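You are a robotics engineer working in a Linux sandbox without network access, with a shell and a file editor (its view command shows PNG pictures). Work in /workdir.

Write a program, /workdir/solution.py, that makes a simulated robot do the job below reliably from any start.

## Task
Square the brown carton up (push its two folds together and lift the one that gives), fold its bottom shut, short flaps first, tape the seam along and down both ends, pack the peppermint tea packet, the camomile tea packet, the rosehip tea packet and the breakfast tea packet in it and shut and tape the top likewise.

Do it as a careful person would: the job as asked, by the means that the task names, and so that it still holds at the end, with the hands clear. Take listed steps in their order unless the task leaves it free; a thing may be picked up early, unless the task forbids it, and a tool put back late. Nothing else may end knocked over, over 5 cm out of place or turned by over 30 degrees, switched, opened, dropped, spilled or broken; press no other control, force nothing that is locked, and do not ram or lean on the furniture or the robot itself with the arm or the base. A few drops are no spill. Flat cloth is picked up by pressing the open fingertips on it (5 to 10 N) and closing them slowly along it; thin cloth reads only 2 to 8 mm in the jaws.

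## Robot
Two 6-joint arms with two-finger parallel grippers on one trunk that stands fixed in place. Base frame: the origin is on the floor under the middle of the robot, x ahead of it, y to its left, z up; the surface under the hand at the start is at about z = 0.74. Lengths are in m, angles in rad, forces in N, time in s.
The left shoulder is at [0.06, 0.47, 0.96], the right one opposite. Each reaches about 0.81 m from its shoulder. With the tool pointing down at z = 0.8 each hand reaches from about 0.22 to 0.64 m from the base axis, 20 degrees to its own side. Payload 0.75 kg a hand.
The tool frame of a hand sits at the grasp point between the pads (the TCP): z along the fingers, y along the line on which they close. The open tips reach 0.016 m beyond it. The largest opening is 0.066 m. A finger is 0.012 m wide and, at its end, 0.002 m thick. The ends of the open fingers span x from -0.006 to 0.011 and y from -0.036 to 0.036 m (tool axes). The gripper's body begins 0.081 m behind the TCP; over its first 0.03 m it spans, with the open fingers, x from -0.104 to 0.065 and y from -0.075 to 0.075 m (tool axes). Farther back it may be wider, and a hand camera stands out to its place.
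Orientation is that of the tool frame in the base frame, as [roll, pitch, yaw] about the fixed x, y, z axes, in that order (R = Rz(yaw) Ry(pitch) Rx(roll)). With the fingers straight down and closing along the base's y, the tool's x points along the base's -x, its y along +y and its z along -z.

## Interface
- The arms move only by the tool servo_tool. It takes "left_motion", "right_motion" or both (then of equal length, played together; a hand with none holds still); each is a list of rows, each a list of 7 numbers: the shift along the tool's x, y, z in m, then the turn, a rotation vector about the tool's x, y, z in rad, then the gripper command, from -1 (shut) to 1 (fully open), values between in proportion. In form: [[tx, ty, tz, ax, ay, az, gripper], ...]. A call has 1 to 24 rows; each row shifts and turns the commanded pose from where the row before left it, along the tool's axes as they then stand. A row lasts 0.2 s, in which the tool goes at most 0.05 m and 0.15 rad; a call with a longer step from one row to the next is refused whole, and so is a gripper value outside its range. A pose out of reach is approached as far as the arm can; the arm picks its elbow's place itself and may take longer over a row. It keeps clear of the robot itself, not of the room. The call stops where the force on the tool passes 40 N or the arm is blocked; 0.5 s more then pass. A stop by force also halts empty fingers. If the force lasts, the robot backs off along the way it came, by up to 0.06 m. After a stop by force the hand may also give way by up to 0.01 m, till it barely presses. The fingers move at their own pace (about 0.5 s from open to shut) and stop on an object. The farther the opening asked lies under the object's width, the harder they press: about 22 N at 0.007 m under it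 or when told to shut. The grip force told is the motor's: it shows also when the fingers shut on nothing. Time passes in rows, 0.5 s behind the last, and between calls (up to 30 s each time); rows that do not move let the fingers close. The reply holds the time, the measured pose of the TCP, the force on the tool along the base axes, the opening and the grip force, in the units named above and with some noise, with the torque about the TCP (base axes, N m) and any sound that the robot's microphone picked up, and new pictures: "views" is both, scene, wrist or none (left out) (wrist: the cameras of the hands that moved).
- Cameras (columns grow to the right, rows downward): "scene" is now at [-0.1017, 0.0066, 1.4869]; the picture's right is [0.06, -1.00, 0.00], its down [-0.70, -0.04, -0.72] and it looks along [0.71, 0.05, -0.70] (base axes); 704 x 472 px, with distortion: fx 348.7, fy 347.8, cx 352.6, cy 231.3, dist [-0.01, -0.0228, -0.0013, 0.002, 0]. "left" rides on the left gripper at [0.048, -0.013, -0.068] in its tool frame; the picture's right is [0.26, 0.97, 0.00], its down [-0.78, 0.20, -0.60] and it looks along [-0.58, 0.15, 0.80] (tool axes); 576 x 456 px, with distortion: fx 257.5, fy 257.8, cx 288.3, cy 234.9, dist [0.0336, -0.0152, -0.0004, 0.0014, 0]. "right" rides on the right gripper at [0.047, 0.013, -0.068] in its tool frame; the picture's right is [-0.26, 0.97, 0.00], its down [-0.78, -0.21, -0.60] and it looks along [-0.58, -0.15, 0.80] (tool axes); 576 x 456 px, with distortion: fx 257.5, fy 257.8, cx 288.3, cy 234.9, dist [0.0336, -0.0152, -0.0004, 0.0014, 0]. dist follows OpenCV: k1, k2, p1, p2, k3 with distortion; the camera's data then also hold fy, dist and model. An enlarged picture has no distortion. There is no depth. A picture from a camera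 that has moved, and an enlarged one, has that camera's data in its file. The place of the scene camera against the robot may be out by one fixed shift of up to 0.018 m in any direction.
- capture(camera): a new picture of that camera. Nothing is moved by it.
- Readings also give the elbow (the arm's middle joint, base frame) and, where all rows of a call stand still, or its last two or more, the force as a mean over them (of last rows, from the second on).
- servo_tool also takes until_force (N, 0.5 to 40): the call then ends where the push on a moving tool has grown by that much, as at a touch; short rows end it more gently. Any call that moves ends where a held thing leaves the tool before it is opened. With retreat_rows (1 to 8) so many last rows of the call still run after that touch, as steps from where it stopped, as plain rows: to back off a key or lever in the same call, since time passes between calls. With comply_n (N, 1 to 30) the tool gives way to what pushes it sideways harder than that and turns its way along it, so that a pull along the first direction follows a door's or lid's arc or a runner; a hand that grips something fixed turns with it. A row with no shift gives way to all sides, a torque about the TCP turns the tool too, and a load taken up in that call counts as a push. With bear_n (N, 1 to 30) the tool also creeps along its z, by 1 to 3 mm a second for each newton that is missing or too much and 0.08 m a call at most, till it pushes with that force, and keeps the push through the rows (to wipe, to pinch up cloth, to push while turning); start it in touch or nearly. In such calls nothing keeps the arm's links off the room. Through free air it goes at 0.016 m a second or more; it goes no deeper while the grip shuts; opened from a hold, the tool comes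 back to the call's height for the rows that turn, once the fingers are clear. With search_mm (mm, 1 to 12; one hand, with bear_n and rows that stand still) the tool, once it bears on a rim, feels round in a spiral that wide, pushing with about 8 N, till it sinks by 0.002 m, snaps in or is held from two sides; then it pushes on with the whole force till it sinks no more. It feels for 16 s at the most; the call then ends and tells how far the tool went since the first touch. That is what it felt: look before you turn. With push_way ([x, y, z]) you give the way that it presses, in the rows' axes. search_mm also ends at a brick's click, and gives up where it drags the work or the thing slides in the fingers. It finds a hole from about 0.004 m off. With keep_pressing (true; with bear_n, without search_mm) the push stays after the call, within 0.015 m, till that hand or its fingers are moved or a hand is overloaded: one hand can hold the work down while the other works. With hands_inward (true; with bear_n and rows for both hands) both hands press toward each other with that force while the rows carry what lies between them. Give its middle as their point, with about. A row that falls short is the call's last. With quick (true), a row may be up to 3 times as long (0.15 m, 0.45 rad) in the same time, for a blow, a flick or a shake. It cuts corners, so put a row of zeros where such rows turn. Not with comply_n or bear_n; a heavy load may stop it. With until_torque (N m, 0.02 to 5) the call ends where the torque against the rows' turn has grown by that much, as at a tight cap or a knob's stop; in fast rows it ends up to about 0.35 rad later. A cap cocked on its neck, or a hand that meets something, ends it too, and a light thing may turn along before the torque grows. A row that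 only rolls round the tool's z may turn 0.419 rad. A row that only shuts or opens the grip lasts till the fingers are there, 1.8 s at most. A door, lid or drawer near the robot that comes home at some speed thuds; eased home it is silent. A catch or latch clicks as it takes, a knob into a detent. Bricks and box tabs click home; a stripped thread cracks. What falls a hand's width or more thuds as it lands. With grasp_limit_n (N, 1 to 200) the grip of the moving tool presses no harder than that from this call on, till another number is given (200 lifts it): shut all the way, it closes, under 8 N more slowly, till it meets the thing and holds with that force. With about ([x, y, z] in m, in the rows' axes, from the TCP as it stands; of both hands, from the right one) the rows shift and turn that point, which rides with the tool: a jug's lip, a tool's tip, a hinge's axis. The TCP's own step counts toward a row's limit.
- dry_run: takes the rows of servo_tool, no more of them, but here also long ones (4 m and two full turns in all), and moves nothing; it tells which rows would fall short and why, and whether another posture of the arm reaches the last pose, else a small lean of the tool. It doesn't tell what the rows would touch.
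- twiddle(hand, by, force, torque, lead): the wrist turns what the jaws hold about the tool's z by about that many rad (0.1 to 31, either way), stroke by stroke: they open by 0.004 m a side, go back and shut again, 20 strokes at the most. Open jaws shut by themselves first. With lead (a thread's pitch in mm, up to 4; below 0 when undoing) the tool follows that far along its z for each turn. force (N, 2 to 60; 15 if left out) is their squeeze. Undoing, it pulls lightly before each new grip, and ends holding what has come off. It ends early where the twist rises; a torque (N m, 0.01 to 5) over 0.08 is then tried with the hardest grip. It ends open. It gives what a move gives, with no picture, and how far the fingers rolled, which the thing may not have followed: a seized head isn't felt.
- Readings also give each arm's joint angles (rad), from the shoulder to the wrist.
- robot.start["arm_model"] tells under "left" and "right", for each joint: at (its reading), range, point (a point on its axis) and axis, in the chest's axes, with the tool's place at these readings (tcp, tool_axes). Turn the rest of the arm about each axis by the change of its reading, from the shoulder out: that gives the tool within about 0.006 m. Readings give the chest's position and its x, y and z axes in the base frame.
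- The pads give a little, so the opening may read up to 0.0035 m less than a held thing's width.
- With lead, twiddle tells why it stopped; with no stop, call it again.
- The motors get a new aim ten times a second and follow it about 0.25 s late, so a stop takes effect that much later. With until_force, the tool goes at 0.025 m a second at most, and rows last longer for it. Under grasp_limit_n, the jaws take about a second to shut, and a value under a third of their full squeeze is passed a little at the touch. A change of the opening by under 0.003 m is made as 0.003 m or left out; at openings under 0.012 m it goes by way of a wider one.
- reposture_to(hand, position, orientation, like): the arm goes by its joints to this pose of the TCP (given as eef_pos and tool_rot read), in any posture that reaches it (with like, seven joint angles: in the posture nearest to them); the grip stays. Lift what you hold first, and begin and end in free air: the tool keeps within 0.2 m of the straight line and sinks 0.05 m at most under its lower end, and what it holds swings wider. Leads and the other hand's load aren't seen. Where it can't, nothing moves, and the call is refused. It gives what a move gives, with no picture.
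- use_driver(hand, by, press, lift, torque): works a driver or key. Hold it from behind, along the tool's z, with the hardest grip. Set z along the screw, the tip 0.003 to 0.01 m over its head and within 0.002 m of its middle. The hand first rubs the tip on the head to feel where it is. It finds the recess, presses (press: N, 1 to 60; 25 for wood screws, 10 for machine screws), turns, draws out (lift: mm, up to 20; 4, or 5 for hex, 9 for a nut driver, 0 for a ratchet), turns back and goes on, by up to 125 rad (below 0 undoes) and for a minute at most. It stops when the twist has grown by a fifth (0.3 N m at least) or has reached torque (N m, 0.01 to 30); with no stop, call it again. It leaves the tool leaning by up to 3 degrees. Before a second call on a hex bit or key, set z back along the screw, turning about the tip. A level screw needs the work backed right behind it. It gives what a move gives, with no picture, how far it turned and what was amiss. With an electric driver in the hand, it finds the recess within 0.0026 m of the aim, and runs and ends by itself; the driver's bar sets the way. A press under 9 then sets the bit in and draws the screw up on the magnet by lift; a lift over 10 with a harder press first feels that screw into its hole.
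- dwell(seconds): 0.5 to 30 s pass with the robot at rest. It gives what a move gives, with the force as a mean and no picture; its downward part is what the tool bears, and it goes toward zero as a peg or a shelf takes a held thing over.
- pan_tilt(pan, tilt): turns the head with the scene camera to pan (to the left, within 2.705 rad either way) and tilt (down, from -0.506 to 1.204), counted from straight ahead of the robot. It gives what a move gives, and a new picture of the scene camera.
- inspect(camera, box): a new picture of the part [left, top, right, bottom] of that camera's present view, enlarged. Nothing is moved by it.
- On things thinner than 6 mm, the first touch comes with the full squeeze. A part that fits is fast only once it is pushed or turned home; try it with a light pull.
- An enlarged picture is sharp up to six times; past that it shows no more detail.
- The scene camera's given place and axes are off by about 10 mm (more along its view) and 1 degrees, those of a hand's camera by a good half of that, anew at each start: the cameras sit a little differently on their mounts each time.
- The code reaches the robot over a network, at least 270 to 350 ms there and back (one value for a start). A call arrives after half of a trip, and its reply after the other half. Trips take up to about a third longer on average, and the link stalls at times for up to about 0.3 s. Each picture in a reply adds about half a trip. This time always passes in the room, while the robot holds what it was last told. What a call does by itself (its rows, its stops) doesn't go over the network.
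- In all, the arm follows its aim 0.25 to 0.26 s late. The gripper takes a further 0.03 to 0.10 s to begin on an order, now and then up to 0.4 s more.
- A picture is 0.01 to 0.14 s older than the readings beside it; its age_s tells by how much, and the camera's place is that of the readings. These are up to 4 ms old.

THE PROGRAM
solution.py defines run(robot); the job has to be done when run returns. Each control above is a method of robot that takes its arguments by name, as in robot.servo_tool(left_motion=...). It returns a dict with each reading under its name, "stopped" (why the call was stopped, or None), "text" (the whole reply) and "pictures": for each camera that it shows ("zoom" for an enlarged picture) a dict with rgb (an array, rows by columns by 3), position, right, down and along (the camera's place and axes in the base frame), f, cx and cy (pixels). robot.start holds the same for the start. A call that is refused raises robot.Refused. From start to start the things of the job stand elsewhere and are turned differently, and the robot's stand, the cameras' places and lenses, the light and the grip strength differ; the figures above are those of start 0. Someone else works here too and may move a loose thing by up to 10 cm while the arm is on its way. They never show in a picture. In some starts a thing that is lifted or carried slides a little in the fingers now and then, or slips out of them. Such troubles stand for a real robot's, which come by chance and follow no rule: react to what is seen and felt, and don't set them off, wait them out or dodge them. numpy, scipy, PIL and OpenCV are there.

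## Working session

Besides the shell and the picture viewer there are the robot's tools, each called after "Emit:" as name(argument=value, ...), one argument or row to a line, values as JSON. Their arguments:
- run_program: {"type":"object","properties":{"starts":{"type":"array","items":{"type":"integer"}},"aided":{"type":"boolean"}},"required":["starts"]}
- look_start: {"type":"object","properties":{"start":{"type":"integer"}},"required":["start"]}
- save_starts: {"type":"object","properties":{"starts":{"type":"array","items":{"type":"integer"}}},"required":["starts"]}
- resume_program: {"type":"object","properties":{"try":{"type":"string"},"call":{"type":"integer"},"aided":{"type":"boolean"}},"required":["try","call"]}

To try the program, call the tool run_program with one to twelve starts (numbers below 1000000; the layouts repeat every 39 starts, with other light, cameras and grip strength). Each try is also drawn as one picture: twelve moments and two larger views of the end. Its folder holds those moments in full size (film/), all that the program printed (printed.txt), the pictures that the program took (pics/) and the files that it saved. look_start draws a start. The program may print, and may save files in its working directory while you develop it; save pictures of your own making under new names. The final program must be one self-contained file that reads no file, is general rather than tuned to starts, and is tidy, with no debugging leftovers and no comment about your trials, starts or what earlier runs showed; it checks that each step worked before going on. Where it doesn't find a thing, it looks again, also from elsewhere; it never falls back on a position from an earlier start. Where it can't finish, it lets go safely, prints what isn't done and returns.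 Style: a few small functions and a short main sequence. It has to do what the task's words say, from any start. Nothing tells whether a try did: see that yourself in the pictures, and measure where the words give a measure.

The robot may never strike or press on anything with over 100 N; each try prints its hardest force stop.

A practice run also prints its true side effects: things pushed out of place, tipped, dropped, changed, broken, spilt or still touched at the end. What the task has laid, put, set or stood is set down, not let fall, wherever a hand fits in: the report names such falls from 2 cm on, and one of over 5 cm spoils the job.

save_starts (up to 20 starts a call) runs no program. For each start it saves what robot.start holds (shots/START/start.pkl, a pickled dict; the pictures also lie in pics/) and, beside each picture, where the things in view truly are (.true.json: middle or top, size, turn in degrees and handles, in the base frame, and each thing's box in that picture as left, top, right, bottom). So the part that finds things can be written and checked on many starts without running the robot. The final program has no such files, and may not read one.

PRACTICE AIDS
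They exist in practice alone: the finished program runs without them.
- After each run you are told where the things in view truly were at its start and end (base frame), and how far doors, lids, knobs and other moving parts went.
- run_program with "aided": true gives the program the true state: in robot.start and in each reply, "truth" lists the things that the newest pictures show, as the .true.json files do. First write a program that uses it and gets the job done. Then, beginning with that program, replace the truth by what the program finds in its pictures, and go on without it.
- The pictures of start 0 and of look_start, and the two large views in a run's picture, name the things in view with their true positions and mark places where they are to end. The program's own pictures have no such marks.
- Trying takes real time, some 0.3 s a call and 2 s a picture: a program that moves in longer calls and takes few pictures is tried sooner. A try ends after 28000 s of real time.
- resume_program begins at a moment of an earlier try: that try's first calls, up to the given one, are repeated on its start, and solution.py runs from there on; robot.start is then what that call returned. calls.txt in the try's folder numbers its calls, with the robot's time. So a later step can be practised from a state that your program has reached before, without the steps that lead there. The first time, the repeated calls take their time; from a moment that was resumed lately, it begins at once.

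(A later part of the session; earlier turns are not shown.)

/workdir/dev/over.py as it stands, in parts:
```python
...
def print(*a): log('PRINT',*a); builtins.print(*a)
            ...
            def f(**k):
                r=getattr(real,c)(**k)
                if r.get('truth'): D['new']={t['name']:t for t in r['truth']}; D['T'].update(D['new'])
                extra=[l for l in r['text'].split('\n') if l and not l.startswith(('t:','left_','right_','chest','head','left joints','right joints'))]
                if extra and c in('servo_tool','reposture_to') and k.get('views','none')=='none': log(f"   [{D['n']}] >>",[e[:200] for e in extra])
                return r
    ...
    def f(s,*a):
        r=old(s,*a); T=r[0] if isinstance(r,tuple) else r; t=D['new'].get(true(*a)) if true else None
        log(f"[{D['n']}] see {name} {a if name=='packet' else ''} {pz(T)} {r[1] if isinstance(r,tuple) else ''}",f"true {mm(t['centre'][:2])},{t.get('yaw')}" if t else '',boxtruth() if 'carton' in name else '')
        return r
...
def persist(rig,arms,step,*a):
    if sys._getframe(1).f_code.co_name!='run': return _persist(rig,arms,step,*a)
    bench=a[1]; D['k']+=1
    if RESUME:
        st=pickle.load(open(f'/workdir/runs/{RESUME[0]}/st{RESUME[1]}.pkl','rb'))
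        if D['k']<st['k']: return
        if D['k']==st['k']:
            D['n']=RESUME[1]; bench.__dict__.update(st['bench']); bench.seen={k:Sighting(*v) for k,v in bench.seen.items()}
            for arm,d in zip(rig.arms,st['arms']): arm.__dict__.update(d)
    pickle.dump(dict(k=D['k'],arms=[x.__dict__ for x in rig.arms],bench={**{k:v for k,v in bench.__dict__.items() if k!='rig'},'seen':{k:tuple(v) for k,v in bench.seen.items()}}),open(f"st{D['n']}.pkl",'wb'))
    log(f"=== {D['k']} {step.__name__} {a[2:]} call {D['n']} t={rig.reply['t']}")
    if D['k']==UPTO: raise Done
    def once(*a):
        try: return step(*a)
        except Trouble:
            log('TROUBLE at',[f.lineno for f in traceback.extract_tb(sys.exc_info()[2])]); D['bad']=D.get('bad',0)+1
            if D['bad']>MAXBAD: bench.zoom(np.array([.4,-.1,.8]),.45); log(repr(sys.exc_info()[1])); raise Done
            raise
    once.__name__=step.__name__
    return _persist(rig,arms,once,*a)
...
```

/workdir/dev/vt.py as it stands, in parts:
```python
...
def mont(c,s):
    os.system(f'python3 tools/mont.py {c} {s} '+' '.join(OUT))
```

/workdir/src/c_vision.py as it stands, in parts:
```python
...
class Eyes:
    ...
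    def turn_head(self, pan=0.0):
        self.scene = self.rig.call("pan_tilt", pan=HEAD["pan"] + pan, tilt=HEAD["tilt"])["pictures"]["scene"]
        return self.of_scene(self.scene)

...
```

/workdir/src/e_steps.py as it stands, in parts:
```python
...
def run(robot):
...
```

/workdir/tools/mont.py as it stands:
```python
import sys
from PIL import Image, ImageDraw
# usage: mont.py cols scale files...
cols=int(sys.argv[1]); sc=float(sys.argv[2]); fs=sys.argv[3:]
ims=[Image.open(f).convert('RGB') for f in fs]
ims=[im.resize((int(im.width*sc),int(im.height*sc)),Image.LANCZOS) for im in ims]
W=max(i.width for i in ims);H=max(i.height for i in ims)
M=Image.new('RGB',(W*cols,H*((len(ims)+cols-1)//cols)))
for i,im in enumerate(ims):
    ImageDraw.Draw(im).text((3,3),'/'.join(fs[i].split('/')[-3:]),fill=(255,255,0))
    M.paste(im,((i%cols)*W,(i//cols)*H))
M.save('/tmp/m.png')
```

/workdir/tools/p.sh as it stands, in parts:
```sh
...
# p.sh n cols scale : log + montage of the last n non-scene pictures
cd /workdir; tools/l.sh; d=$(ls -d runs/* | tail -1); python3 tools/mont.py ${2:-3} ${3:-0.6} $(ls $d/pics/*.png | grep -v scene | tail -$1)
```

Emit:
run_program(
  starts=[13,26,32,44,22,60,36,19,18,23,12,17],
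  aided=true,
)

```text
start 13: the program ran to its end; ended at 1410 s after 558 calls; force stops 0; side effects: none; picture: runs/067_start13/film.png
truly, at the start (base frame, m): brown carton middle [0.403, -0.193, 0.742], turned -118.0 degrees; peppermint tea packet middle [0.236, -0.035, 0.759], turned -79.0 degrees; brown carton inside top [0.365, -0.173, 0.818], turned -118.0 degrees; camomile tea packet middle [0.303, 0.117, 0.759], turned -74.0 degrees; rosehip tea packet middle [0.432, 0.059, 0.759], turned -105.0 degrees; breakfast tea packet middle [0.572, 0.086, 0.759], turned -20.0 degrees; brown carton back top flap middle [0.409, -0.366, 0.751], turned to 0.0 degrees (shut 90.0, open 0.0); brown carton back wall middle [0.333, -0.325, 0.751], turned to 178.0 degrees (shut 90.0, open 0.0); brown carton front top flap middle [0.479, -0.233, 0.742], turned to 0.0 degrees (shut 90.0, open 0.0); brown carton left top flap middle [0.492, -0.2, 0.748], turned to 0.0 degrees (shut 90.0, open 0.0); brown carton left wall middle [0.419, -0.162, 0.748], turned to 2.0 degrees (shut 90.0, open 0.0); brown carton back bottom flap middle [0.256, -0.285, 0.751], turned to 0.0 degrees (shut 90.0, open 0.0); brown carton front bottom flap middle [0.326, -0.152, 0.742], turned to 0.0 degrees (shut 90.0, open 0.0); brown carton left bottom flap middle [0.346, -0.123, 0.748], turned to 0.0 degrees (shut 90.0, open 0.0); leaflet middle [0.717, -0.232, 0.873], turned -86.0 degrees; red tape gun middle [0.49, -0.6, 0.769], turned 7.0 degrees
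truly, at the end (base frame, m): brown carton middle [0.409, -0.045, 0.79], turned -30.0 degrees; peppermint tea packet middle [0.435, -0.17, 0.766], turned 57.0 degrees; camomile tea packet middle [0.29, -0.089, 0.766], turned 63.0 degrees; rosehip tea packet middle [0.341, -0.107, 0.766], turned -119.0 degrees; breakfast tea packet middle [0.381, -0.141, 0.765], turned 61.0 degrees; red tape gun middle [0.491, -0.595, 0.769], turned 7.0 degrees
truly, parts that move: brown carton back top flap turns from 90 (shut) to 0 (open) degrees: 0 at the start, -2.2 to 90.3 on the way, 90 at the end; brown carton back wall turns from 90 (shut) to 0 (open) degrees: 178 at the start, 45 to 178 on the way, 92.5 at the end; brown carton front top flap turns from 90 (shut) to 0 (open) degrees: 0 at the start, -1.3 to 90.4 on the way, 89.9 at the end; brown carton left top flap turns from 90 (shut) to 0 (open) degrees: 0 at the start, 0 to 94.6 on the way, 89.7 at the end; brown carton left wall turns from 90 (shut) to 0 (open) degrees: 2 at the start, 2 to 135 on the way, 87.5 at the end; brown carton back bottom flap turns from 90 (shut) to 0 (open) degrees: 0 at the start, -1.5 to 90.3 on the way, 90 at the end; brown carton front bottom flap turns from 90 (shut) to 0 (open) degrees: 0 at the start, -1.5 to 90.7 on the way, 90 at the end; brown carton left bottom flap turns from 90 (shut) to 0 (open) degrees: 0 at the start, 0 to 102.3 on the way, 89.7 at the end
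seal: the tape does not run off the roll
pack: the left hand is not where it was sent
seal: the tape does not cover the seam
seal: the tape does not cover the seam
The carton is packed and taped.

start 26: the program ran to its end; ended at 236 s after 109 calls; force stops 0; side effects: none; picture: runs/067_start26/film.png
truly, at the start (base frame, m): peppermint tea packet middle [0.485, 0.069, 0.759], turned 3.0 degrees; brown carton inside top [0.443, -0.082, 0.818], turned -108.0 degrees; camomile tea packet middle [0.406, 0.237, 0.759], turned 84.0 degrees; rosehip tea packet middle [0.691, 0.243, 0.759], turned -32.0 degrees; breakfast tea packet middle [0.583, 0.193, 0.759], turned -86.0 degrees; brown carton left bottom flap middle [0.415, -0.036, 0.748], turned to 0.0 degrees (shut 90.0, open 0.0); brown carton front bottom flap middle [0.4, -0.068, 0.742], turned to 0.0 degrees (shut 90.0, open 0.0); brown carton back bottom flap middle [0.355, -0.211, 0.751], turned to 0.0 degrees (shut 90.0, open 0.0); brown carton left wall middle [0.493, -0.061, 0.748], turned to 2.0 degrees (shut 90.0, open 0.0); brown carton back wall middle [0.437, -0.237, 0.751], turned to 178.0 degrees (shut 90.0, open 0.0); brown carton left top flap middle [0.572, -0.086, 0.748], turned to 0.0 degrees (shut 90.0, open 0.0); brown carton front top flap middle [0.565, -0.121, 0.742], turned to 0.0 degrees (shut 90.0, open 0.0); brown carton back top flap middle [0.519, -0.263, 0.751], turned to 0.0 degrees (shut 90.0, open 0.0)
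truly, at the end (base frame, m): brown carton middle [0.483, -0.094, 0.742], turned -108.0 degrees; peppermint tea packet middle [0.485, 0.069, 0.759], turned 3.0 degrees; brown carton inside top [0.443, -0.082, 0.818], turned -108.0 degrees; camomile tea packet middle [0.486, 0.371, 0.759], turned 90.0 degrees; rosehip tea packet middle [0.41, 0.35, 0.759], turned 89.0 degrees; breakfast tea packet middle [0.583, 0.193, 0.759], turned -86.0 degrees; red tape gun middle [0.524, -0.461, 0.769], turned 13.0 degrees
truly, parts that move: brown carton left bottom flap turns from 90 (shut) to 0 (open) degrees: 0 at the start, 0 to 0 on the way, 0 at the end; brown carton front bottom flap turns from 90 (shut) to 0 (open) degrees: 0 at the start, 0 to 0 on the way, 0 at the end; brown carton back bottom flap turns from 90 (shut) to 0 (open) degrees: 0 at the start, 0 to 0 on the way, 0 at the end; brown carton left wall turns from 90 (shut) to 0 (open) degrees: 2 at the start, 2 to 2 on the way, 2 at the end; brown carton back wall turns from 90 (shut) to 0 (open) degrees: 178 at the start, 178 to 178 on the way, 178 at the end; brown carton left top flap turns from 90 (shut) to 0 (open) degrees: 0 at the start, 0 to 0 on the way, 0 at the end; brown carton front top flap turns from 90 (shut) to 0 (open) degrees: 0 at the start, 0 to 0 on the way, 0 at the end; brown carton back top flap turns from 90 (shut) to 0 (open) degrees: 0 at the start, 0 to 0 on the way, 0 at the end
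lay ready: the peppermint tea has been moved
lay ready: the peppermint tea has been moved
lay ready: the peppermint tea has been moved
lay ready: the peppermint tea has been moved
Not done: square the carton up; shut and tape the bottom; pack the tea; shut and tape the top; put the tape gun back (the peppermint tea has been moved).

start 32: the program ran to its end; ended at 1099 s after 430 calls; force stops 0; side effects: none; picture: runs/067_start32/film.png
truly, at the start (base frame, m): brown carton middle [0.401, -0.256, 0.742], turned -57.0 degrees; peppermint tea packet middle [0.418, 0.265, 0.759], turned -159.0 degrees; brown carton inside top [0.366, -0.278, 0.818], turned -57.0 degrees; camomile tea packet middle [0.366, 0.036, 0.759], turned 27.0 degrees; rosehip tea packet middle [0.496, -0.003, 0.759], turned 45.0 degrees; breakfast tea packet middle [0.613, -0.09, 0.759], turned 30.0 degrees; brown carton back wall middle [0.482, -0.382, 0.751], turned to 178.0 degrees (shut 90.0, open 0.0); brown carton back bottom flap middle [0.41, -0.428, 0.751], turned to 0.0 degrees (shut 90.0, open 0.0); brown carton left wall middle [0.382, -0.226, 0.748], turned to 2.0 degrees (shut 90.0, open 0.0); brown carton front bottom flap middle [0.328, -0.302, 0.742], turned to 0.0 degrees (shut 90.0, open 0.0); brown carton left bottom flap middle [0.313, -0.271, 0.748], turned to 0.0 degrees (shut 90.0, open 0.0); brown carton back top flap middle [0.555, -0.335, 0.751], turned to 0.0 degrees (shut 90.0, open 0.0); brown carton front top flap middle [0.474, -0.209, 0.742], turned to 0.0 degrees (shut 90.0, open 0.0); brown carton left top flap middle [0.451, -0.181, 0.748], turned to 0.0 degrees (shut 90.0, open 0.0); red tape gun middle [0.539, -0.555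, 0.769], turned 25.0 degrees
truly, at the end (base frame, m): brown carton middle [0.42, -0.047, 0.79], turned -34.0 degrees; peppermint tea packet middle [0.44, -0.174, 0.766], turned -125.0 degrees; camomile tea packet middle [0.302, -0.078, 0.766], turned 59.0 degrees; rosehip tea packet middle [0.345, -0.108, 0.766], turned -121.0 degrees; breakfast tea packet middle [0.387, -0.14, 0.765], turned 59.0 degrees; red tape gun middle [0.552, -0.542, 0.769], turned 24.0 degrees
truly, parts that move: brown carton back wall turns from 90 (shut) to 0 (open) degrees: 178 at the start, 45 to 178 on the way, 92.6 at the end; brown carton back bottom flap turns from 90 (shut) to 0 (open) degrees: 0 at the start, -1.5 to 90.3 on the way, 90 at the end; brown carton left wall turns from 90 (shut) to 0 (open) degrees: 2 at the start, 2 to 135 on the way, 87.4 at the end; brown carton front bottom flap turns from 90 (shut) to 0 (open) degrees: 0 at the start, -1.5 to 90.5 on the way, 90 at the end; brown carton left bottom flap turns from 90 (shut) to 0 (open) degrees: 0 at the start, 0 to 101.6 on the way, 89.7 at the end; brown carton back top flap turns from 90 (shut) to 0 (open) degrees: 0 at the start, -0.3 to 90.3 on the way, 90.1 at the end; brown carton front top flap turns from 90 (shut) to 0 (open) degrees: 0 at the start, -1.4 to 90.3 on the way, 90.2 at the end; brown carton left top flap turns from 90 (shut) to 0 (open) degrees: 0 at the start, 0 to 90 on the way, 89.9 at the end
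lay ready: a move was stopped: stopped in row 18 (left hand): the held thing left the tool; the commanded pose is now the measured one
pack: the left hand is not where it was sent
The carton is packed and taped.

start 44: the program ran to its end; ended at 220 s after 110 calls; force stops 0; side effects: none; picture: runs/067_start44/film.png
truly, at the start (base frame, m): brown carton middle [0.383, -0.083, 0.742], turned -3.0 degrees; peppermint tea packet middle [0.292, 0.18, 0.759], turned -120.0 degrees; brown carton inside top [0.381, -0.125, 0.818], turned -3.0 degrees; camomile tea packet middle [0.42, 0.395, 0.759], turned -38.0 degrees; rosehip tea packet middle [0.413, 0.156, 0.759], turned 14.0 degrees; breakfast tea packet middle [0.58, 0.198, 0.759], turned 91.0 degrees; brown carton left wall middle [0.348, -0.081, 0.748], turned to 2.0 degrees (shut 90.0, open 0.0); brown carton left top flap middle [0.352, 0.001, 0.748], turned to 0.0 degrees (shut 90.0, open 0.0); brown carton left bottom flap middle [0.344, -0.164, 0.748], turned to 0.0 degrees (shut 90.0, open 0.0); brown carton front top flap middle [0.387, 0.003, 0.742], turned to 0.0 degrees (shut 90.0, open 0.0); brown carton front bottom flap middle [0.379, -0.169, 0.742], turned to 0.0 degrees (shut 90.0, open 0.0); brown carton back wall middle [0.533, -0.09, 0.751], turned to 178.0 degrees (shut 90.0, open 0.0); brown carton back top flap middle [0.537, -0.004, 0.751], turned to 0.0 degrees (shut 90.0, open 0.0); brown carton back bottom flap middle [0.529, -0.176, 0.751], turned to 0.0 degrees (shut 90.0, open 0.0); brown carton right top flap middle [0.572, -0.009, 0.744], turned to -0.0 degrees (shut 90.0, open 0.0)
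truly, at the end (base frame, m): brown carton middle [0.383, -0.083, 0.742], turned -3.0 degrees; peppermint tea packet middle [0.378, 0.446, 0.759], turned 91.0 degrees; brown carton inside top [0.381, -0.125, 0.818], turned -3.0 degrees; camomile tea packet middle [0.302, 0.344, 0.759], turned 90.0 degrees; rosehip tea packet middle [0.413, 0.156, 0.759], turned 14.0 degrees; breakfast tea packet middle [0.58, 0.198, 0.759], turned 91.0 degrees; red tape gun middle [0.406, -0.396, 0.769], turned 9.0 degrees
truly, parts that move: brown carton left wall turns from 90 (shut) to 0 (open) degrees: 2 at the start, 2 to 2 on the way, 2 at the end; brown carton left top flap turns from 90 (shut) to 0 (open) degrees: 0 at the start, 0 to 0 on the way, 0 at the end; brown carton left bottom flap turns from 90 (shut) to 0 (open) degrees: 0 at the start, 0 to 0 on the way, 0 at the end; brown carton front top flap turns from 90 (shut) to 0 (open) degrees: 0 at the start, 0 to 0 on the way, 0 at the end; brown carton front bottom flap turns from 90 (shut) to 0 (open) degrees: 0 at the start, 0 to 0 on the way, 0 at the end; brown carton back wall turns from 90 (shut) to 0 (open) degrees: 178 at the start, 178 to 178 on the way, 178 at the end; brown carton back top flap turns from 90 (shut) to 0 (open) degrees: 0 at the start, 0 to 0 on the way, 0 at the end; brown carton back bottom flap turns from 90 (shut) to 0 (open) degrees: 0 at the start, 0 to 0 on the way, 0 at the end
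lay ready: the rosehip tea has been moved
lay ready: the rosehip tea has been moved
lay ready: the rosehip tea has been moved
lay ready: the rosehip tea has been moved
Not done: square the carton up; shut and tape the bottom; pack the tea; shut and tape the top; put the tape gun back (the rosehip tea has been moved).

start 22: the program ran to its end; ended at 819 s after 313 calls; force stops 0; side effects: none; picture: runs/067_start22/film.png
truly, at the start (base frame, m): peppermint tea packet middle [0.249, 0.084, 0.759], turned 2.0 degrees; brown carton inside top [0.219, -0.098, 0.818], turned -90.0 degrees; camomile tea packet middle [0.251, 0.255, 0.759], turned 141.0 degrees; rosehip tea packet middle [0.437, 0.133, 0.759], turned 136.0 degrees; breakfast tea packet middle [0.418, 0.271, 0.759], turned 152.0 degrees; brown carton left top flap middle [0.343, -0.062, 0.748], turned to 0.0 degrees (shut 90.0, open 0.0); brown carton front top flap middle [0.347, -0.098, 0.742], turned to 0.0 degrees (shut 90.0, open 0.0); brown carton left wall middle [0.261, -0.063, 0.748], turned to 2.0 degrees (shut 90.0, open 0.0); brown carton back top flap middle [0.348, -0.247, 0.751], turned to 0.0 degrees (shut 90.0, open 0.0); brown carton back wall middle [0.261, -0.248, 0.751], turned to 178.0 degrees (shut 90.0, open 0.0); brown carton back bottom flap middle [0.175, -0.248, 0.751], turned to 0.0 degrees (shut 90.0, open 0.0); leaflet middle [0.655, -0.117, 0.873], turned -88.0 degrees
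truly, at the end (base frame, m): brown carton middle [0.412, -0.054, 0.864], turned 141.0 degrees; peppermint tea packet middle [0.289, 0.161, 0.759], turned -135.0 degrees; brown carton inside top [0.364, -0.114, 0.906], turned 141.0 degrees; camomile tea packet middle [0.251, 0.255, 0.759], turned 141.0 degrees; rosehip tea packet middle [0.438, 0.37, 0.759], turned -91.0 degrees; breakfast tea packet middle [0.418, 0.271, 0.759], turned 152.0 degrees; red tape gun middle [0.409, -0.56, 0.769], turned 34.0 degrees; brown carton back wall middle [0.316, -0.174, 0.864], turned to 90.2 degrees (shut 90.0, open 0.0); brown carton back bottom flap middle [0.339, -0.144, 0.912], turned to 90.0 degrees (shut 90.0, open 0.0); brown carton left bottom flap middle [0.421, -0.16, 0.908], turned to 89.7 degrees (shut 90.0, open 0.0)
truly, parts that move: brown carton left top flap turns from 90 (shut) to 0 (open) degrees: 0 at the start, 0 to 0 on the way, 0 at the end; brown carton front top flap turns from 90 (shut) to 0 (open) degrees: 0 at the start, -2.3 to 6.6 on the way, 0.9 at the end; brown carton left wall turns from 90 (shut) to 0 (open) degrees: 2 at the start, 2 to 135 on the way, 89.8 at the end; brown carton back top flap turns from 90 (shut) to 0 (open) degrees: 0 at the start, -3 to 3 on the way, -0.3 at the end; brown carton back wall turns from 90 (shut) to 0 (open) degrees: 178 at the start, 45 to 178 on the way, 90.2 at the end; brown carton back bottom flap turns from 90 (shut) to 0 (open) degrees: 0 at the start, -1.5 to 90.3 on the way, 90 at the end; brown carton left bottom flap turns from 90 (shut) to 0 (open) degrees: 0 at the start, 0 to 100.9 on the way, 89.7 at the end; brown carton front bottom flap turns from 90 (shut) to 0 (open) degrees: 0 at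 the start, -1.5 to 90.6 on the way, 90 at the end
seal: the right hand is not where it was sent
seal: the tape does not cover the seam
seal: the tape does not cover the seam
seal: the tape does not cover the seam
Not done: shut and tape the bottom; pack the tea; shut and tape the top; put the tape gun back (the tape does not cover the seam).

start 60: the program ran to its end; ended at 876 s after 335 calls; force stops 0; side effects: none; picture: runs/067_start60/film.png
truly, at the start (base frame, m): brown carton middle [0.421, -0.065, 0.742], turned -90.0 degrees; peppermint tea packet middle [0.513, 0.145, 0.759], turned 112.0 degrees; brown carton inside top [0.379, -0.066, 0.818], turned -90.0 degrees; camomile tea packet middle [0.391, 0.203, 0.759], turned 142.0 degrees; rosehip tea packet middle [0.612, 0.119, 0.759], turned -65.0 degrees; breakfast tea packet middle [0.517, 0.277, 0.759], turned -174.0 degrees; brown carton front bottom flap middle [0.335, -0.066, 0.742], turned to 0.0 degrees (shut 90.0, open 0.0); brown carton left bottom flap middle [0.338, -0.031, 0.748], turned to 0.0 degrees (shut 90.0, open 0.0); brown carton back bottom flap middle [0.336, -0.216, 0.751], turned to 0.0 degrees (shut 90.0, open 0.0); brown carton left wall middle [0.421, -0.03, 0.748], turned to 2.0 degrees (shut 90.0, open 0.0); brown carton back wall middle [0.422, -0.215, 0.751], turned to 178.0 degrees (shut 90.0, open 0.0); brown carton left top flap middle [0.503, -0.029, 0.748], turned to 0.0 degrees (shut 90.0, open 0.0); brown carton front top flap middle [0.507, -0.064, 0.742], turned to 0.0 degrees (shut 90.0, open 0.0); brown carton back top flap middle [0.509, -0.214, 0.751], turned to 0.0 degrees (shut 90.0, open 0.0)
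truly, at the end (base frame, m): brown carton middle [0.482, 0.048, 0.864], turned 110.0 degrees; peppermint tea packet middle [0.444, 0.416, 0.759], turned -88.0 degrees; camomile tea packet middle [0.371, 0.344, 0.759], turned -90.0 degrees; rosehip tea packet middle [0.612, 0.119, 0.759], turned -65.0 degrees; breakfast tea packet middle [0.517, 0.277, 0.759], turned -174.0 degrees; red tape gun middle [0.546, -0.472, 0.769], turned -14.0 degrees
truly, parts that move: brown carton front bottom flap turns from 90 (shut) to 0 (open) degrees: 0 at the start, -1.5 to 90.5 on the way, 52.5 at the end; brown carton left bottom flap turns from 90 (shut) to 0 (open) degrees: 0 at the start, 0 to 96.9 on the way, 88.5 at the end; brown carton back bottom flap turns from 90 (shut) to 0 (open) degrees: 0 at the start, -1.5 to 90.3 on the way, 52.6 at the end; brown carton left wall turns from 90 (shut) to 0 (open) degrees: 2 at the start, 2 to 135 on the way, 88.1 at the end; brown carton back wall turns from 90 (shut) to 0 (open) degrees: 178 at the start, 45 to 178 on the way, 91.9 at the end; brown carton left top flap turns from 90 (shut) to 0 (open) degrees: 0 at the start, 0 to 0 on the way, 0 at the end; brown carton front top flap turns from 90 (shut) to 0 (open) degrees: 0 at the start, -1.7 to 5.8 on the way, 2 at the end; brown carton back top flap turns from 90 (shut) to 0 (open) degrees: 0 at the start, -2.4 to 3.3 on the way, 0.1 at the end
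take gun: the tape gun has been moved
take gun: the tape gun has been moved
take gun: the tape gun has been moved
take gun: the tape gun has been moved
seal: the tape gun has been moved
take gun: the tape gun has been moved
take gun: the tape gun has been moved
take gun: the tape gun has been moved
take gun: the tape gun has been moved
seal: the tape gun has been moved
take gun: the tape gun has been moved
take gun: the tape gun has been moved
take gun: the tape gun has been moved
take gun: the tape gun has been moved
seal: the tape gun has been moved
take gun: the tape gun has been moved
take gun: the tape gun has been moved
take gun: the tape gun has been moved
take gun: the tape gun has been moved
seal: the tape gun has been moved
Not done: shut and tape the bottom; pack the tea; shut and tape the top; put the tape gun back (the tape gun has been moved).

start 36: the program ran to its end; ended at 1283 s after 509 calls; force stops 0; side effects: none; picture: runs/067_start36/film.png
truly, at the start (base frame, m): brown carton middle [0.426, -0.292, 0.742], turned -95.0 degrees; peppermint tea packet middle [0.427, 0.042, 0.759], turned 174.0 degrees; brown carton inside top [0.384, -0.288, 0.818], turned -95.0 degrees; camomile tea packet middle [0.279, -0.003, 0.759], turned -48.0 degrees; rosehip tea packet middle [0.447, -0.068, 0.759], turned -122.0 degrees; breakfast tea packet middle [0.329, 0.167, 0.759], turned 125.0 degrees; brown carton left wall middle [0.429, -0.257, 0.748], turned to 2.0 degrees (shut 90.0, open 0.0); brown carton left top flap middle [0.511, -0.263, 0.748], turned to 0.0 degrees (shut 90.0, open 0.0); brown carton left bottom flap middle [0.347, -0.25, 0.748], turned to 0.0 degrees (shut 90.0, open 0.0); brown carton front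 top flap middle [0.512, -0.299, 0.742], turned to 0.0 degrees (shut 90.0, open 0.0); brown carton front bottom flap middle [0.34, -0.285, 0.742], turned to 0.0 degrees (shut 90.0, open 0.0); brown carton back wall middle [0.414, -0.441, 0.751], turned to 178.0 degrees (shut 90.0, open 0.0); brown carton back top flap middle [0.5, -0.448, 0.751], turned to 0.0 degrees (shut 90.0, open 0.0); brown carton back bottom flap middle [0.328, -0.434, 0.751], turned to 0.0 degrees (shut 90.0, open 0.0); leaflet middle [0.717, -0.34, 0.873], turned -102.0 degrees; red tape gun middle [0.364, -0.656, 0.769], turned 13.0 degrees
truly, at the end (base frame, m): brown carton middle [0.424, -0.046, 0.79], turned -30.0 degrees; peppermint tea packet middle [0.449, -0.174, 0.766], turned -122.0 degrees; rosehip tea packet middle [0.354, -0.117, 0.765], turned 63.0 degrees; breakfast tea packet middle [0.396, -0.148, 0.765], turned 63.0 degrees; red tape gun middle [0.367, -0.652, 0.769], turned 13.0 degrees
truly, parts that move: brown carton left wall turns from 90 (shut) to 0 (open) degrees: 2 at the start, 2 to 135 on the way, 87.4 at the end; brown carton left top flap turns from 90 (shut) to 0 (open) degrees: 0 at the start, 0 to 93 on the way, 89.7 at the end; brown carton left bottom flap turns from 90 (shut) to 0 (open) degrees: 0 at the start, 0 to 99.2 on the way, 89.7 at the end; brown carton front top flap turns from 90 (shut) to 0 (open) degrees: 0 at the start, -1.4 to 90.4 on the way, 89.2 at the end; brown carton front bottom flap turns from 90 (shut) to 0 (open) degrees: 0 at the start, -1.5 to 90.3 on the way, 90 at the end; brown carton back wall turns from 90 (shut) to 0 (open) degrees: 178 at the start, 45 to 178 on the way, 92.6 at the end; brown carton back top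 flap turns from 90 (shut) to 0 (open) degrees: 0 at the start, 0 to 90.3 on the way, 90 at the end; brown carton back bottom flap turns from 90 (shut) to 0 (open) degrees: 0 at the start, -1.5 to 90.3 on the way, 90 at the end
seal: the tape does not cover the seam
seal: the tape does not cover the seam
The carton is packed and taped.

start 19: the program ran to its end; ended at 233 s after 111 calls; force stops 0; side effects: none; picture: runs/067_start19/film.png
truly, at the start (base frame, m): brown carton middle [0.375, -0.027, 0.742], turned -75.0 degrees; peppermint tea packet middle [0.282, 0.209, 0.759], turned 27.0 degrees; brown carton inside top [0.334, -0.038, 0.818], turned -75.0 degrees; camomile tea packet middle [0.33, 0.301, 0.759], turned 176.0 degrees; rosehip tea packet middle [0.454, 0.17, 0.759], turned 129.0 degrees; breakfast tea packet middle [0.463, 0.282, 0.759], turned 7.0 degrees; brown carton left bottom flap middle [0.286, -0.015, 0.748], turned to 0.0 degrees (shut 90.0, open 0.0); brown carton front bottom flap middle [0.292, -0.05, 0.742], turned to 0.0 degrees (shut 90.0, open 0.0); brown carton left wall middle [0.366, 0.007, 0.748], turned to 2.0 degrees (shut 90.0, open 0.0); brown carton left top flap middle [0.446, 0.028, 0.748], turned to 0.0 degrees (shut 90.0, open 0.0); brown carton back bottom flap middle [0.33, -0.194, 0.751], turned to 0.0 degrees (shut 90.0, open 0.0); brown carton front top flap middle [0.458, -0.005, 0.742], turned to 0.0 degrees (shut 90.0, open 0.0); brown carton back wall middle [0.414, -0.172, 0.751], turned to 178.0 degrees (shut 90.0, open 0.0); brown carton back top flap middle [0.497, -0.15, 0.751], turned to 0.0 degrees (shut 90.0, open 0.0)
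truly, at the end (base frame, m): peppermint tea packet middle [0.282, 0.209, 0.759], turned 27.0 degrees; brown carton inside top [0.334, -0.038, 0.818], turned -75.0 degrees; camomile tea packet middle [0.35, 0.385, 0.759], turned -91.0 degrees; rosehip tea packet middle [0.454, 0.17, 0.759], turned 129.0 degrees; breakfast tea packet middle [0.426, 0.454, 0.759], turned -91.0 degrees; red tape gun middle [0.485, -0.356, 0.769], turned 16.0 degrees
truly, parts that move: brown carton left bottom flap turns from 90 (shut) to 0 (open) degrees: 0 at the start, 0 to 0 on the way, 0 at the end; brown carton front bottom flap turns from 90 (shut) to 0 (open) degrees: 0 at the start, 0 to 0 on the way, 0 at the end; brown carton left wall turns from 90 (shut) to 0 (open) degrees: 2 at the start, 2 to 2 on the way, 2 at the end; brown carton left top flap turns from 90 (shut) to 0 (open) degrees: 0 at the start, 0 to 0 on the way, 0 at the end; brown carton back bottom flap turns from 90 (shut) to 0 (open) degrees: 0 at the start, 0 to 0 on the way, 0 at the end; brown carton front top flap turns from 90 (shut) to 0 (open) degrees: 0 at the start, 0 to 0 on the way, 0 at the end; brown carton back wall turns from 90 (shut) to 0 (open) degrees: 178 at the start, 178 to 178 on the way, 178 at the end; brown carton back top flap turns from 90 (shut) to 0 (open) degrees: 0 at the start, 0 to 0 on the way, 0 at the end
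lay ready: the peppermint tea has been moved
lay ready: the peppermint tea has been moved
lay ready: the peppermint tea has been moved
lay ready: the peppermint tea has been moved
Not done: square the carton up; shut and tape the bottom; pack the tea; shut and tape the top; put the tape gun back (the peppermint tea has been moved).

start 18: the program ran to its end; ended at 1119 s after 450 calls; force stops 0; side effects: none; picture: runs/067_start18/film.png
truly, at the start (base frame, m): brown carton middle [0.443, -0.196, 0.742], turned -93.0 degrees; peppermint tea packet middle [0.391, 0.05, 0.759], turned 37.0 degrees; brown carton inside top [0.401, -0.194, 0.818], turned -93.0 degrees; camomile tea packet middle [0.324, 0.218, 0.759], turned -65.0 degrees; rosehip tea packet middle [0.562, -0.04, 0.759], turned 39.0 degrees; breakfast tea packet middle [0.446, 0.151, 0.759], turned -159.0 degrees; brown carton left bottom flap middle [0.363, -0.157, 0.748], turned to 0.0 degrees (shut 90.0, open 0.0); brown carton front bottom flap middle [0.357, -0.192, 0.742], turned to 0.0 degrees (shut 90.0, open 0.0); brown carton left wall middle [0.445, -0.161, 0.748], turned to 2.0 degrees (shut 90.0, open 0.0); brown carton back bottom flap middle [0.349, -0.341, 0.751], turned to 0.0 degrees (shut 90.0, open 0.0); brown carton left top flap middle [0.527, -0.166, 0.748], turned to 0.0 degrees (shut 90.0, open 0.0); brown carton back wall middle [0.435, -0.346, 0.751], turned to 178.0 degrees (shut 90.0, open 0.0); brown carton front top flap middle [0.529, -0.201, 0.742], turned to 0.0 degrees (shut 90.0, open 0.0)
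truly, at the end (base frame, m): brown carton middle [0.418, -0.055, 0.79], turned -31.0 degrees; peppermint tea packet middle [0.44, -0.182, 0.766], turned 56.0 degrees; camomile tea packet middle [0.3, -0.095, 0.766], turned -117.0 degrees; rosehip tea packet middle [0.348, -0.115, 0.766], turned 60.0 degrees; breakfast tea packet middle [0.384, -0.156, 0.765], turned 58.0 degrees; red tape gun middle [0.514, -0.611, 0.769], turned 4.0 degrees
truly, parts that move: brown carton left bottom flap turns from 90 (shut) to 0 (open) degrees: 0 at the start, 0 to 101.4 on the way, 89.7 at the end; brown carton front bottom flap turns from 90 (shut) to 0 (open) degrees: 0 at the start, -1.5 to 90.6 on the way, 90 at the end; brown carton left wall turns from 90 (shut) to 0 (open) degrees: 2 at the start, 2 to 135 on the way, 87.4 at the end; brown carton back bottom flap turns from 90 (shut) to 0 (open) degrees: 0 at the start, -1.5 to 90.3 on the way, 90 at the end; brown carton left top flap turns from 90 (shut) to 0 (open) degrees: 0 at the start, 0 to 90 on the way, 89.7 at the end; brown carton back wall turns from 90 (shut) to 0 (open) degrees: 178 at the start, 45 to 178 on the way, 92.6 at the end; brown carton front top flap turns from 90 (shut) to 0 (open) degrees: 0 at the start, -0.6 to 90.3 on the way, 90.1 at the end; brown carton back top flap turns from 90 (shut) to 0 (open) degrees: 0 at the start, -4.8 to 90.3 on the way, 90 at the end
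turn over: a move was stopped: out of reach
seal: the tape does not cover the seam
The carton is packed and taped.

start 23: the program ran to its end; ended at 824 s after 369 calls; force stops 0; side effects: none; picture: runs/067_start23/film.png
truly, at the start (base frame, m): brown carton middle [0.38, -0.156, 0.742], turned -88.0 degrees; peppermint tea packet middle [0.597, -0.042, 0.759], turned -92.0 degrees; brown carton inside top [0.338, -0.158, 0.818], turned -88.0 degrees; camomile tea packet middle [0.344, 0.179, 0.759], turned -56.0 degrees; rosehip tea packet middle [0.45, 0.041, 0.759], turned 117.0 degrees; breakfast tea packet middle [0.572, 0.087, 0.759], turned 170.0 degrees; brown carton left wall middle [0.379, -0.121, 0.748], turned to 2.0 degrees (shut 90.0, open 0.0); brown carton front bottom flap middle [0.294, -0.159, 0.742], turned to 0.0 degrees (shut 90.0, open 0.0); brown carton back wall middle [0.385, -0.306, 0.751], turned to 178.0 degrees (shut 90.0, open 0.0); brown carton left bottom flap middle [0.297, -0.124, 0.748], turned to 0.0 degrees (shut 90.0, open 0.0); brown carton back bottom flap middle [0.298, -0.309, 0.751], turned to 0.0 degrees (shut 90.0, open 0.0); brown carton front top flap middle [0.466, -0.154, 0.742], turned to 0.0 degrees (shut 90.0, open 0.0); brown carton left top flap middle [0.462, -0.119, 0.748], turned to 0.0 degrees (shut 90.0, open 0.0); brown carton back top flap middle [0.471, -0.304, 0.751], turned to 0.0 degrees (shut 90.0, open 0.0); red tape gun middle [0.546, -0.519, 0.769], turned 22.0 degrees
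truly, at the end (base frame, m): brown carton middle [0.389, 0.07, 0.79], turned -1.0 degrees; peppermint tea packet middle [0.474, -0.027, 0.766], turned -94.0 degrees; rosehip tea packet middle [0.359, -0.018, 0.766], turned -91.0 degrees; breakfast tea packet middle [0.263, 0.224, 0.759], turned -91.0 degrees; red tape gun middle [0.55, -0.514, 0.769], turned 22.0 degrees
truly, parts that move: brown carton left wall turns from 90 (shut) to 0 (open) degrees: 2 at the start, 2 to 135 on the way, 87.4 at the end; brown carton front bottom flap turns from 90 (shut) to 0 (open) degrees: 0 at the start, -1.5 to 90.6 on the way, 90.1 at the end; brown carton back wall turns from 90 (shut) to 0 (open) degrees: 178 at the start, 45 to 178 on the way, 92.6 at the end; brown carton left bottom flap turns from 90 (shut) to 0 (open) degrees: 0 at the start, 0 to 101.9 on the way, 89.7 at the end; brown carton back bottom flap turns from 90 (shut) to 0 (open) degrees: 0 at the start, -1.5 to 90.3 on the way, 90 at the end; brown carton front top flap turns from 90 (shut) to 0 (open) degrees: 0 at the start, -1.1 to 8.3 on the way, 0.2 at the end; brown carton left top flap turns from 90 (shut) to 0 (open) degrees: 0 at the start, 0 to 0 on the way, 0 at the end; brown carton back top flap turns from 90 (shut) to 0 (open) degrees: 0 at the start, -4.9 to 1.8 on the way, 0.5 at the end
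pack: the rosehip tea does not show in the carton
pack: the rosehip tea is nowhere to be seen
pack: the rosehip tea is nowhere to be seen
pack: the rosehip tea is nowhere to be seen
Not done: pack the tea; shut and tape the top; put the tape gun back (the rosehip tea is nowhere to be seen).

start 12: the program ran to its end; ended at 406 s after 174 calls; force stops 0; side effects: none; picture: runs/067_start12/film.png
truly, at the start (base frame, m): brown carton middle [0.466, -0.072, 0.742], turned -101.0 degrees; peppermint tea packet middle [0.457, 0.197, 0.759], turned 175.0 degrees; brown carton inside top [0.424, -0.064, 0.818], turned -101.0 degrees; camomile tea packet middle [0.383, 0.313, 0.759], turned -64.0 degrees; rosehip tea packet middle [0.56, 0.288, 0.759], turned 74.0 degrees; breakfast tea packet middle [0.573, 0.109, 0.759], turned 35.0 degrees; brown carton left bottom flap middle [0.392, -0.021, 0.748], turned to 0.0 degrees (shut 90.0, open 0.0); brown carton front bottom flap middle [0.381, -0.055, 0.742], turned to 0.0 degrees (shut 90.0, open 0.0); brown carton left wall middle [0.473, -0.038, 0.748], turned to 2.0 degrees (shut 90.0, open 0.0); brown carton back bottom flap middle [0.351, -0.202, 0.751], turned to 0.0 degrees (shut 90.0, open 0.0); brown carton back wall middle [0.436, -0.219, 0.751], turned to 178.0 degrees (shut 90.0, open 0.0); brown carton left top flap middle [0.553, -0.054, 0.748], turned to 0.0 degrees (shut 90.0, open 0.0); brown carton front top flap middle [0.55, -0.089, 0.742], turned to 0.0 degrees (shut 90.0, open 0.0); brown carton back top flap middle [0.521, -0.236, 0.751], turned to 0.0 degrees (shut 90.0, open 0.0)
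truly, at the end (base frame, m): brown carton middle [0.479, -0.063, 0.864], turned 143.0 degrees; peppermint tea packet middle [0.443, 0.418, 0.759], turned -91.0 degrees; brown carton inside top [0.432, -0.124, 0.906], turned 143.0 degrees; camomile tea packet middle [0.383, 0.313, 0.759], turned -64.0 degrees; rosehip tea packet middle [0.56, 0.288, 0.759], turned 74.0 degrees; breakfast tea packet middle [0.475, 0.306, 0.759], turned -89.0 degrees; brown carton back bottom flap middle [0.38, -0.181, 0.95], turned to -1.5 degrees (shut 90.0, open 0.0); brown carton back wall middle [0.38, -0.18, 0.864], turned to 92.9 degrees (shut 90.0, open 0.0); red tape gun middle [0.558, -0.461, 0.769], turned 11.0 degrees; brown carton left bottom flap middle [0.503, -0.176, 0.94], turned to 33.4 degrees (shut 90.0, open 0.0)
truly, parts that move: brown carton left bottom flap turns from 90 (shut) to 0 (open) degrees: 0 at the start, 0 to 67.4 on the way, 33.4 at the end; brown carton front bottom flap turns from 90 (shut) to 0 (open) degrees: 0 at the start, -2 to 0.1 on the way, -1.4 at the end; brown carton left wall turns from 90 (shut) to 0 (open) degrees: 2 at the start, 2 to 135 on the way, 87.1 at the end; brown carton back bottom flap turns from 90 (shut) to 0 (open) degrees: 0 at the start, -1.5 to 0 on the way, -1.5 at the end; brown carton back wall turns from 90 (shut) to 0 (open) degrees: 178 at the start, 45 to 178 on the way, 92.9 at the end; brown carton left top flap turns from 90 (shut) to 0 (open) degrees: 0 at the start, 0 to 0 on the way, 0 at the end; brown carton front top flap turns from 90 (shut) to 0 (open) degrees: 0 at the start, 0 to 1.9 on the way, 1.1 at the end; brown carton back top flap turns from 90 (shut) to 0 (open) degrees: 0 at the start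, 0 to 0.8 on the way, 0.7 at the end
lay ready: the left hand is not where it was sent
seal: the carton has been moved
seal: the carton has been moved
seal: the carton has been moved
seal: the carton has been moved
Not done: shut and tape the bottom; pack the tea; shut and tape the top; put the tape gun back (the carton has been moved).

start 17: the program ran to its end; ended at 963 s after 408 calls; force stops 0; side effects: none; picture: runs/067_start17/film.png
truly, at the start (base frame, m): brown carton middle [0.43, -0.204, 0.742], turned -82.0 degrees; peppermint tea packet middle [0.262, -0.028, 0.759], turned -108.0 degrees; brown carton inside top [0.388, -0.21, 0.818], turned -82.0 degrees; camomile tea packet middle [0.321, 0.104, 0.759], turned 34.0 degrees; rosehip tea packet middle [0.36, 0.216, 0.759], turned -65.0 degrees; breakfast tea packet middle [0.461, 0.057, 0.759], turned -98.0 degrees; brown carton left bottom flap middle [0.343, -0.181, 0.748], turned to 0.0 degrees (shut 90.0, open 0.0); brown carton front bottom flap middle [0.345, -0.216, 0.742], turned to 0.0 degrees (shut 90.0, open 0.0); brown carton left wall middle [0.425, -0.169, 0.748], turned to 2.0 degrees (shut 90.0, open 0.0); brown carton left top flap middle [0.507, -0.157, 0.748], turned to 0.0 degrees (shut 90.0, open 0.0); brown carton front top flap middle [0.515, -0.191, 0.742], turned to 0.0 degrees (shut 90.0, open 0.0); brown carton back bottom flap middle [0.366, -0.364, 0.751], turned to 0.0 degrees (shut 90.0, open 0.0); brown carton back wall middle [0.452, -0.352, 0.751], turned to 178.0 degrees (shut 90.0, open 0.0); brown carton back top flap middle [0.537, -0.339, 0.751], turned to 0.0 degrees (shut 90.0, open 0.0); leaflet middle [0.687, -0.124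, 0.873], turned -75.0 degrees
truly, at the end (base frame, m): brown carton middle [0.378, 0.068, 0.79], turned 0.0 degrees; peppermint tea packet middle [0.466, -0.031, 0.766], turned 89.0 degrees; rosehip tea packet middle [0.351, -0.025, 0.766], turned 92.0 degrees; breakfast tea packet middle [0.412, 0.311, 0.759], turned -90.0 degrees; red tape gun middle [0.441, -0.532, 0.769], turned 28.0 degrees
truly, parts that move: brown carton left bottom flap turns from 90 (shut) to 0 (open) degrees: 0 at the start, 0 to 101.1 on the way, 89.7 at the end; brown carton front bottom flap turns from 90 (shut) to 0 (open) degrees: 0 at the start, -1.5 to 90.5 on the way, 90 at the end; brown carton left wall turns from 90 (shut) to 0 (open) degrees: 2 at the start, 2 to 135 on the way, 87.5 at the end; brown carton left top flap turns from 90 (shut) to 0 (open) degrees: 0 at the start, 0 to 0 on the way, 0 at the end; brown carton front top flap turns from 90 (shut) to 0 (open) degrees: 0 at the start, -1.1 to 1.6 on the way, -0.4 at the end; brown carton back bottom flap turns from 90 (shut) to 0 (open) degrees: 0 at the start, -1.5 to 90.3 on the way, 89.9 at the end; brown carton back wall turns from 90 (shut) to 0 (open) degrees: 178 at the start, 45 to 178 on the way, 92.5 at the end; brown carton back top flap turns from 90 (shut) to 0 (open) degrees: 0 at the start, 0 to 2.2 on the way, 0.5 at the end
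seal: the tape does not cover the seam
pack: the rosehip tea does not show in the carton
pack: the rosehip tea is nowhere to be seen
pack: the rosehip tea is nowhere to be seen
pack: the rosehip tea is nowhere to be seen
Not done: pack the tea; shut and tape the top; put the tape gun back (the rosehip tea is nowhere to be seen).
```

```bash
cd /workdir; for s in 26 44 19 60 12; do echo "$s: $(grep -h 'confirm' runs/067_start$s/log.txt | tr '\n' ' ' | sed 's/confirm //g' | cut -c1-150)"; done; grep "tape diffs" runs/067_*/log.txt | sed 's/runs.067_start//; s/.log.txt:tape diffs//; s/\.//g'; grep -h "inside" runs/067_start{17,23,36}/log.txt | cut -c1-100; ls runs/067_start26/pics | tail -3
```

```text
26: [62] 0.077 [76] 0.074 [90] 0.076 [104] 0.084 
44: [63] 0.079 [77] 0.078 [91] 0.078 [105] 0.079 
19: [51] 0.037 [64] 0.073 [78] 0.065 [92] 0.074 [106] 0.073 
60: [145] 0.069 [154] 0.070 [163] 0.068 [172] 0.069 [201] 0.068 [210] 0.069 [219] 0.069 [228] 0.068 [253] 0.064 [262] 0.068 [271] 0.067 [280] 0.071 [298] 
12: [53] 0.012 [66] 0.029 [130] 0.015 [138] 0.099 [148] 0.109 [158] 0.102 [168] 0.106 
13 [14 10 13 19 23 27 30 33 35 37 37 39]
13 [18 16 14 12 16 22 27 31 33 35 37  2]
13 [18 16 14 12 16 23 27 31 34 34 38  3]
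13 [19 16 14 12 17 23 27 31 34 36 37 45]
17 [17 14 13 13 18 24 26 33 34 35 39  2]
17 [16 12 13 16 21 26 29 33 35 38 40 50]
18 [42 31 21 16 14 13 14 21 27 30 33 29]
18 [53 50 39 26 20 16 15 14 20 25 30  1]
18 [53 49 39 25 19 16 15 14 21 26 31 26]
22 [17 15 12 13 17 23 27 32 36 38 39 34]
22 [19 14 13 13 17 23 27 32 35 37 40 40]
22 [20 14 13 13 17 23 28 32 36 38 39 42]
23 [15 12 11 14 19 25 28 32 35 38 39 39]
32 [55 50 44 34 24 17 16 13 14 20 26 53]
32 [55 56 51 40 32 19 18 14 13 17 23 51]
36 [19 16 15 13 13 17 22 27 30 33 35  4]
36 [19 16 15 13 12 18 23 28 31 33 35 50]
36 [22 19 16 14 14 18 21 29 31 33 38  0]
36 [21 19 16 14 15 18 23 28 31 34 37 52]
[298] inside peppermint tea True ['g4.3 y0.9 r0.0 b0.0', 'g3.7 y0.1 r0.0 b0.0']
[321] inside camomile tea True ['g4.6 y2.8 r0.0 b0.0', 'g1.3 y1.7 r0.0 b0.0']
[344] inside rosehip tea False ['g4.7 y1.2 r1.1 b0.0', 'g1.3 y0.5 r1.4 b0.0']
[354] inside rosehip tea False ['g4.6 y1.2 r1.2 b0.0', 'g1.2 y0.6 r1.3 b0.0']
[374] inside rosehip tea False ['g4.7 y1.2 r1.1 b0.0', 'g1.3 y0.5 r1.3 b0.0']
[394] inside rosehip tea False ['g4.7 y1.3 r1.2 b0.0', 'g1.2 y0.5 r1.3 b0.0']
[259] inside peppermint tea True ['g2.2 y0.6 r0.0 b0.0', 'g3.7 y0.0 r0.0 b0.0']
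[282] inside camomile tea True ['g3.9 y2.6 r0.0 b0.0', 'g1.9 y2.7 r0.0 b0.0']
[305] inside rosehip tea False ['g4.0 y0.8 r1.3 b0.0', 'g1.9 y0.5 r0.5 b0.0']
[315] inside rosehip tea False ['g4.0 y0.8 r1.3 b0.0', 'g1.9 y0.6 r0.9 b0.0']
[335] inside rosehip tea False ['g4.1 y0.8 r1.3 b0.0', 'g1.9 y0.6 r1.1 b0.0']
[355] inside rosehip tea False ['g3.9 y0.9 r1.3 b0.0', 'g1.8 y0.5 r0.4 b0.0']
[304] inside peppermint tea True ['g6.7 y0.5 r0.0 b0.0', 'g3.5 y0.0 r0.0 b0.0']
[328] inside camomile tea True ['g6.0 y1.9 r0.0 b0.0', 'g1.6 y0.8 r0.0 b0.0']
[352] inside rosehip tea True ['g6.2 y0.7 r0.9 b0.0', 'g1.8 y0.5 r1.8 b0.0']
[374] inside breakfast tea True ['g6.2 y0.1 r1.7 b4.1', 'g2.0 y0.1 r1.3 b3.9']
124_zoom.png
126_zoom.json
126_zoom.png
```

```bash
cd /workdir && head -c 400 runs/067_start26/calls.txt; cat > tools/pic.py <<'EOF'
#!/usr/bin/env python3
# pic.py cols scale run_start:call ...  -> /tmp/m.png  (picture taken by that call)
import sys,glob,subprocess,re
out=[]
for a in sys.argv[3:]:
    r,c=a.split(':'); r='/workdir/runs/'+r.replace('_','_start'); L=[l for l in open(r+'/calls.txt') if re.match(r'\s*\d+',l)]
    kind='zoom' if 'inspect' in L[int(c)-1] else 'scene' if 'pan_tilt' in L[int(c)-1] else 'hand'
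    key={'zoom':'inspect','scene':'pan_tilt','hand':'capture'}[kind]; later=sum(key in l for l in L[int(c):])
    F=sorted((f for f in glob.glob(r+'/pics/*.png') if (kind in f if kind!='hand' else 'left' in f or 'right' in f)),key=lambda f:int(f.split('/')[-1].split('_')[0]))
    out.append(F[-1-later])
print(*[f.split('/')[-1] for f in out]); subprocess.run(['python3','/workdir/tools/mont.py',*sys.argv[1:3],*out])
EOF
chmod +x tools/pic.py; grep -n -B3 "tape diffs" runs/067_start36/log.txt | grep "see carton" | cut -c1-60;  grep -n -B3 "tape diffs" runs/067_start22/log.txt | grep "see carton"| cut -c1-120; ls runs/067_start36/pics | wc -l; tools/pic.py 3 0.6 067_26:62 067_44:63 067_60:145 067_12:138 067_17:343 067_17:344
```

```text
1 4.2 s servo_tool
2 5.3 s reposture_to
3 6.4 s reposture_to
4 7.8 s pan_tilt
5 8.5 s inspect
6 9.0 s inspect
7 9.6 s inspect
8 10.2 s inspect
9 10.8 s inspect
10 11.3 s inspect
11 17.1 s servo_tool
12 23.2 s servo_tool
13 24.9 s servo_tool
14 30.5 s servo_tool
15 35.1 s servo_tool
16 41.2 s servo_tool
17 43.2 s servo_tool
18 48.3 s servo_tool
19 51.9 s servo_tool
20 57.6 s servo_tool
21 77.0 s se105-[217] see carton  371,-117,-37 (90, 90, 90, 90)  box 423
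133-[258] see carton  372,-115,-35 (90, 90, 90, 90)  box 422
244-[454] see carton  382,-121,-32 (90, 90, 90, 90)  box 427
272-[496] see carton  382,-118,-30 (90, 90, 90, 90)  box 424
102-[206] see carton  368,-123,-42 (88, 45, 88, 45)  box 416,-66,864,137.0,t90 bb90 bw90 lb90 lw90
134-[258] see carton  369,-118,-40 (88, 45, 88, 45)  box 414,-60,864,140.0,t90 bb90 bw90 lb90 lw90
166-[310] see carton  370,-114,-38 (88, 45, 88, 45)  box 412,-54,864,141.0,t90 bb90 bw90 lb90
326
078_zoom.png 078_zoom.png 176_zoom.png 167_zoom.png 387_zoom.png 388_left.png
```

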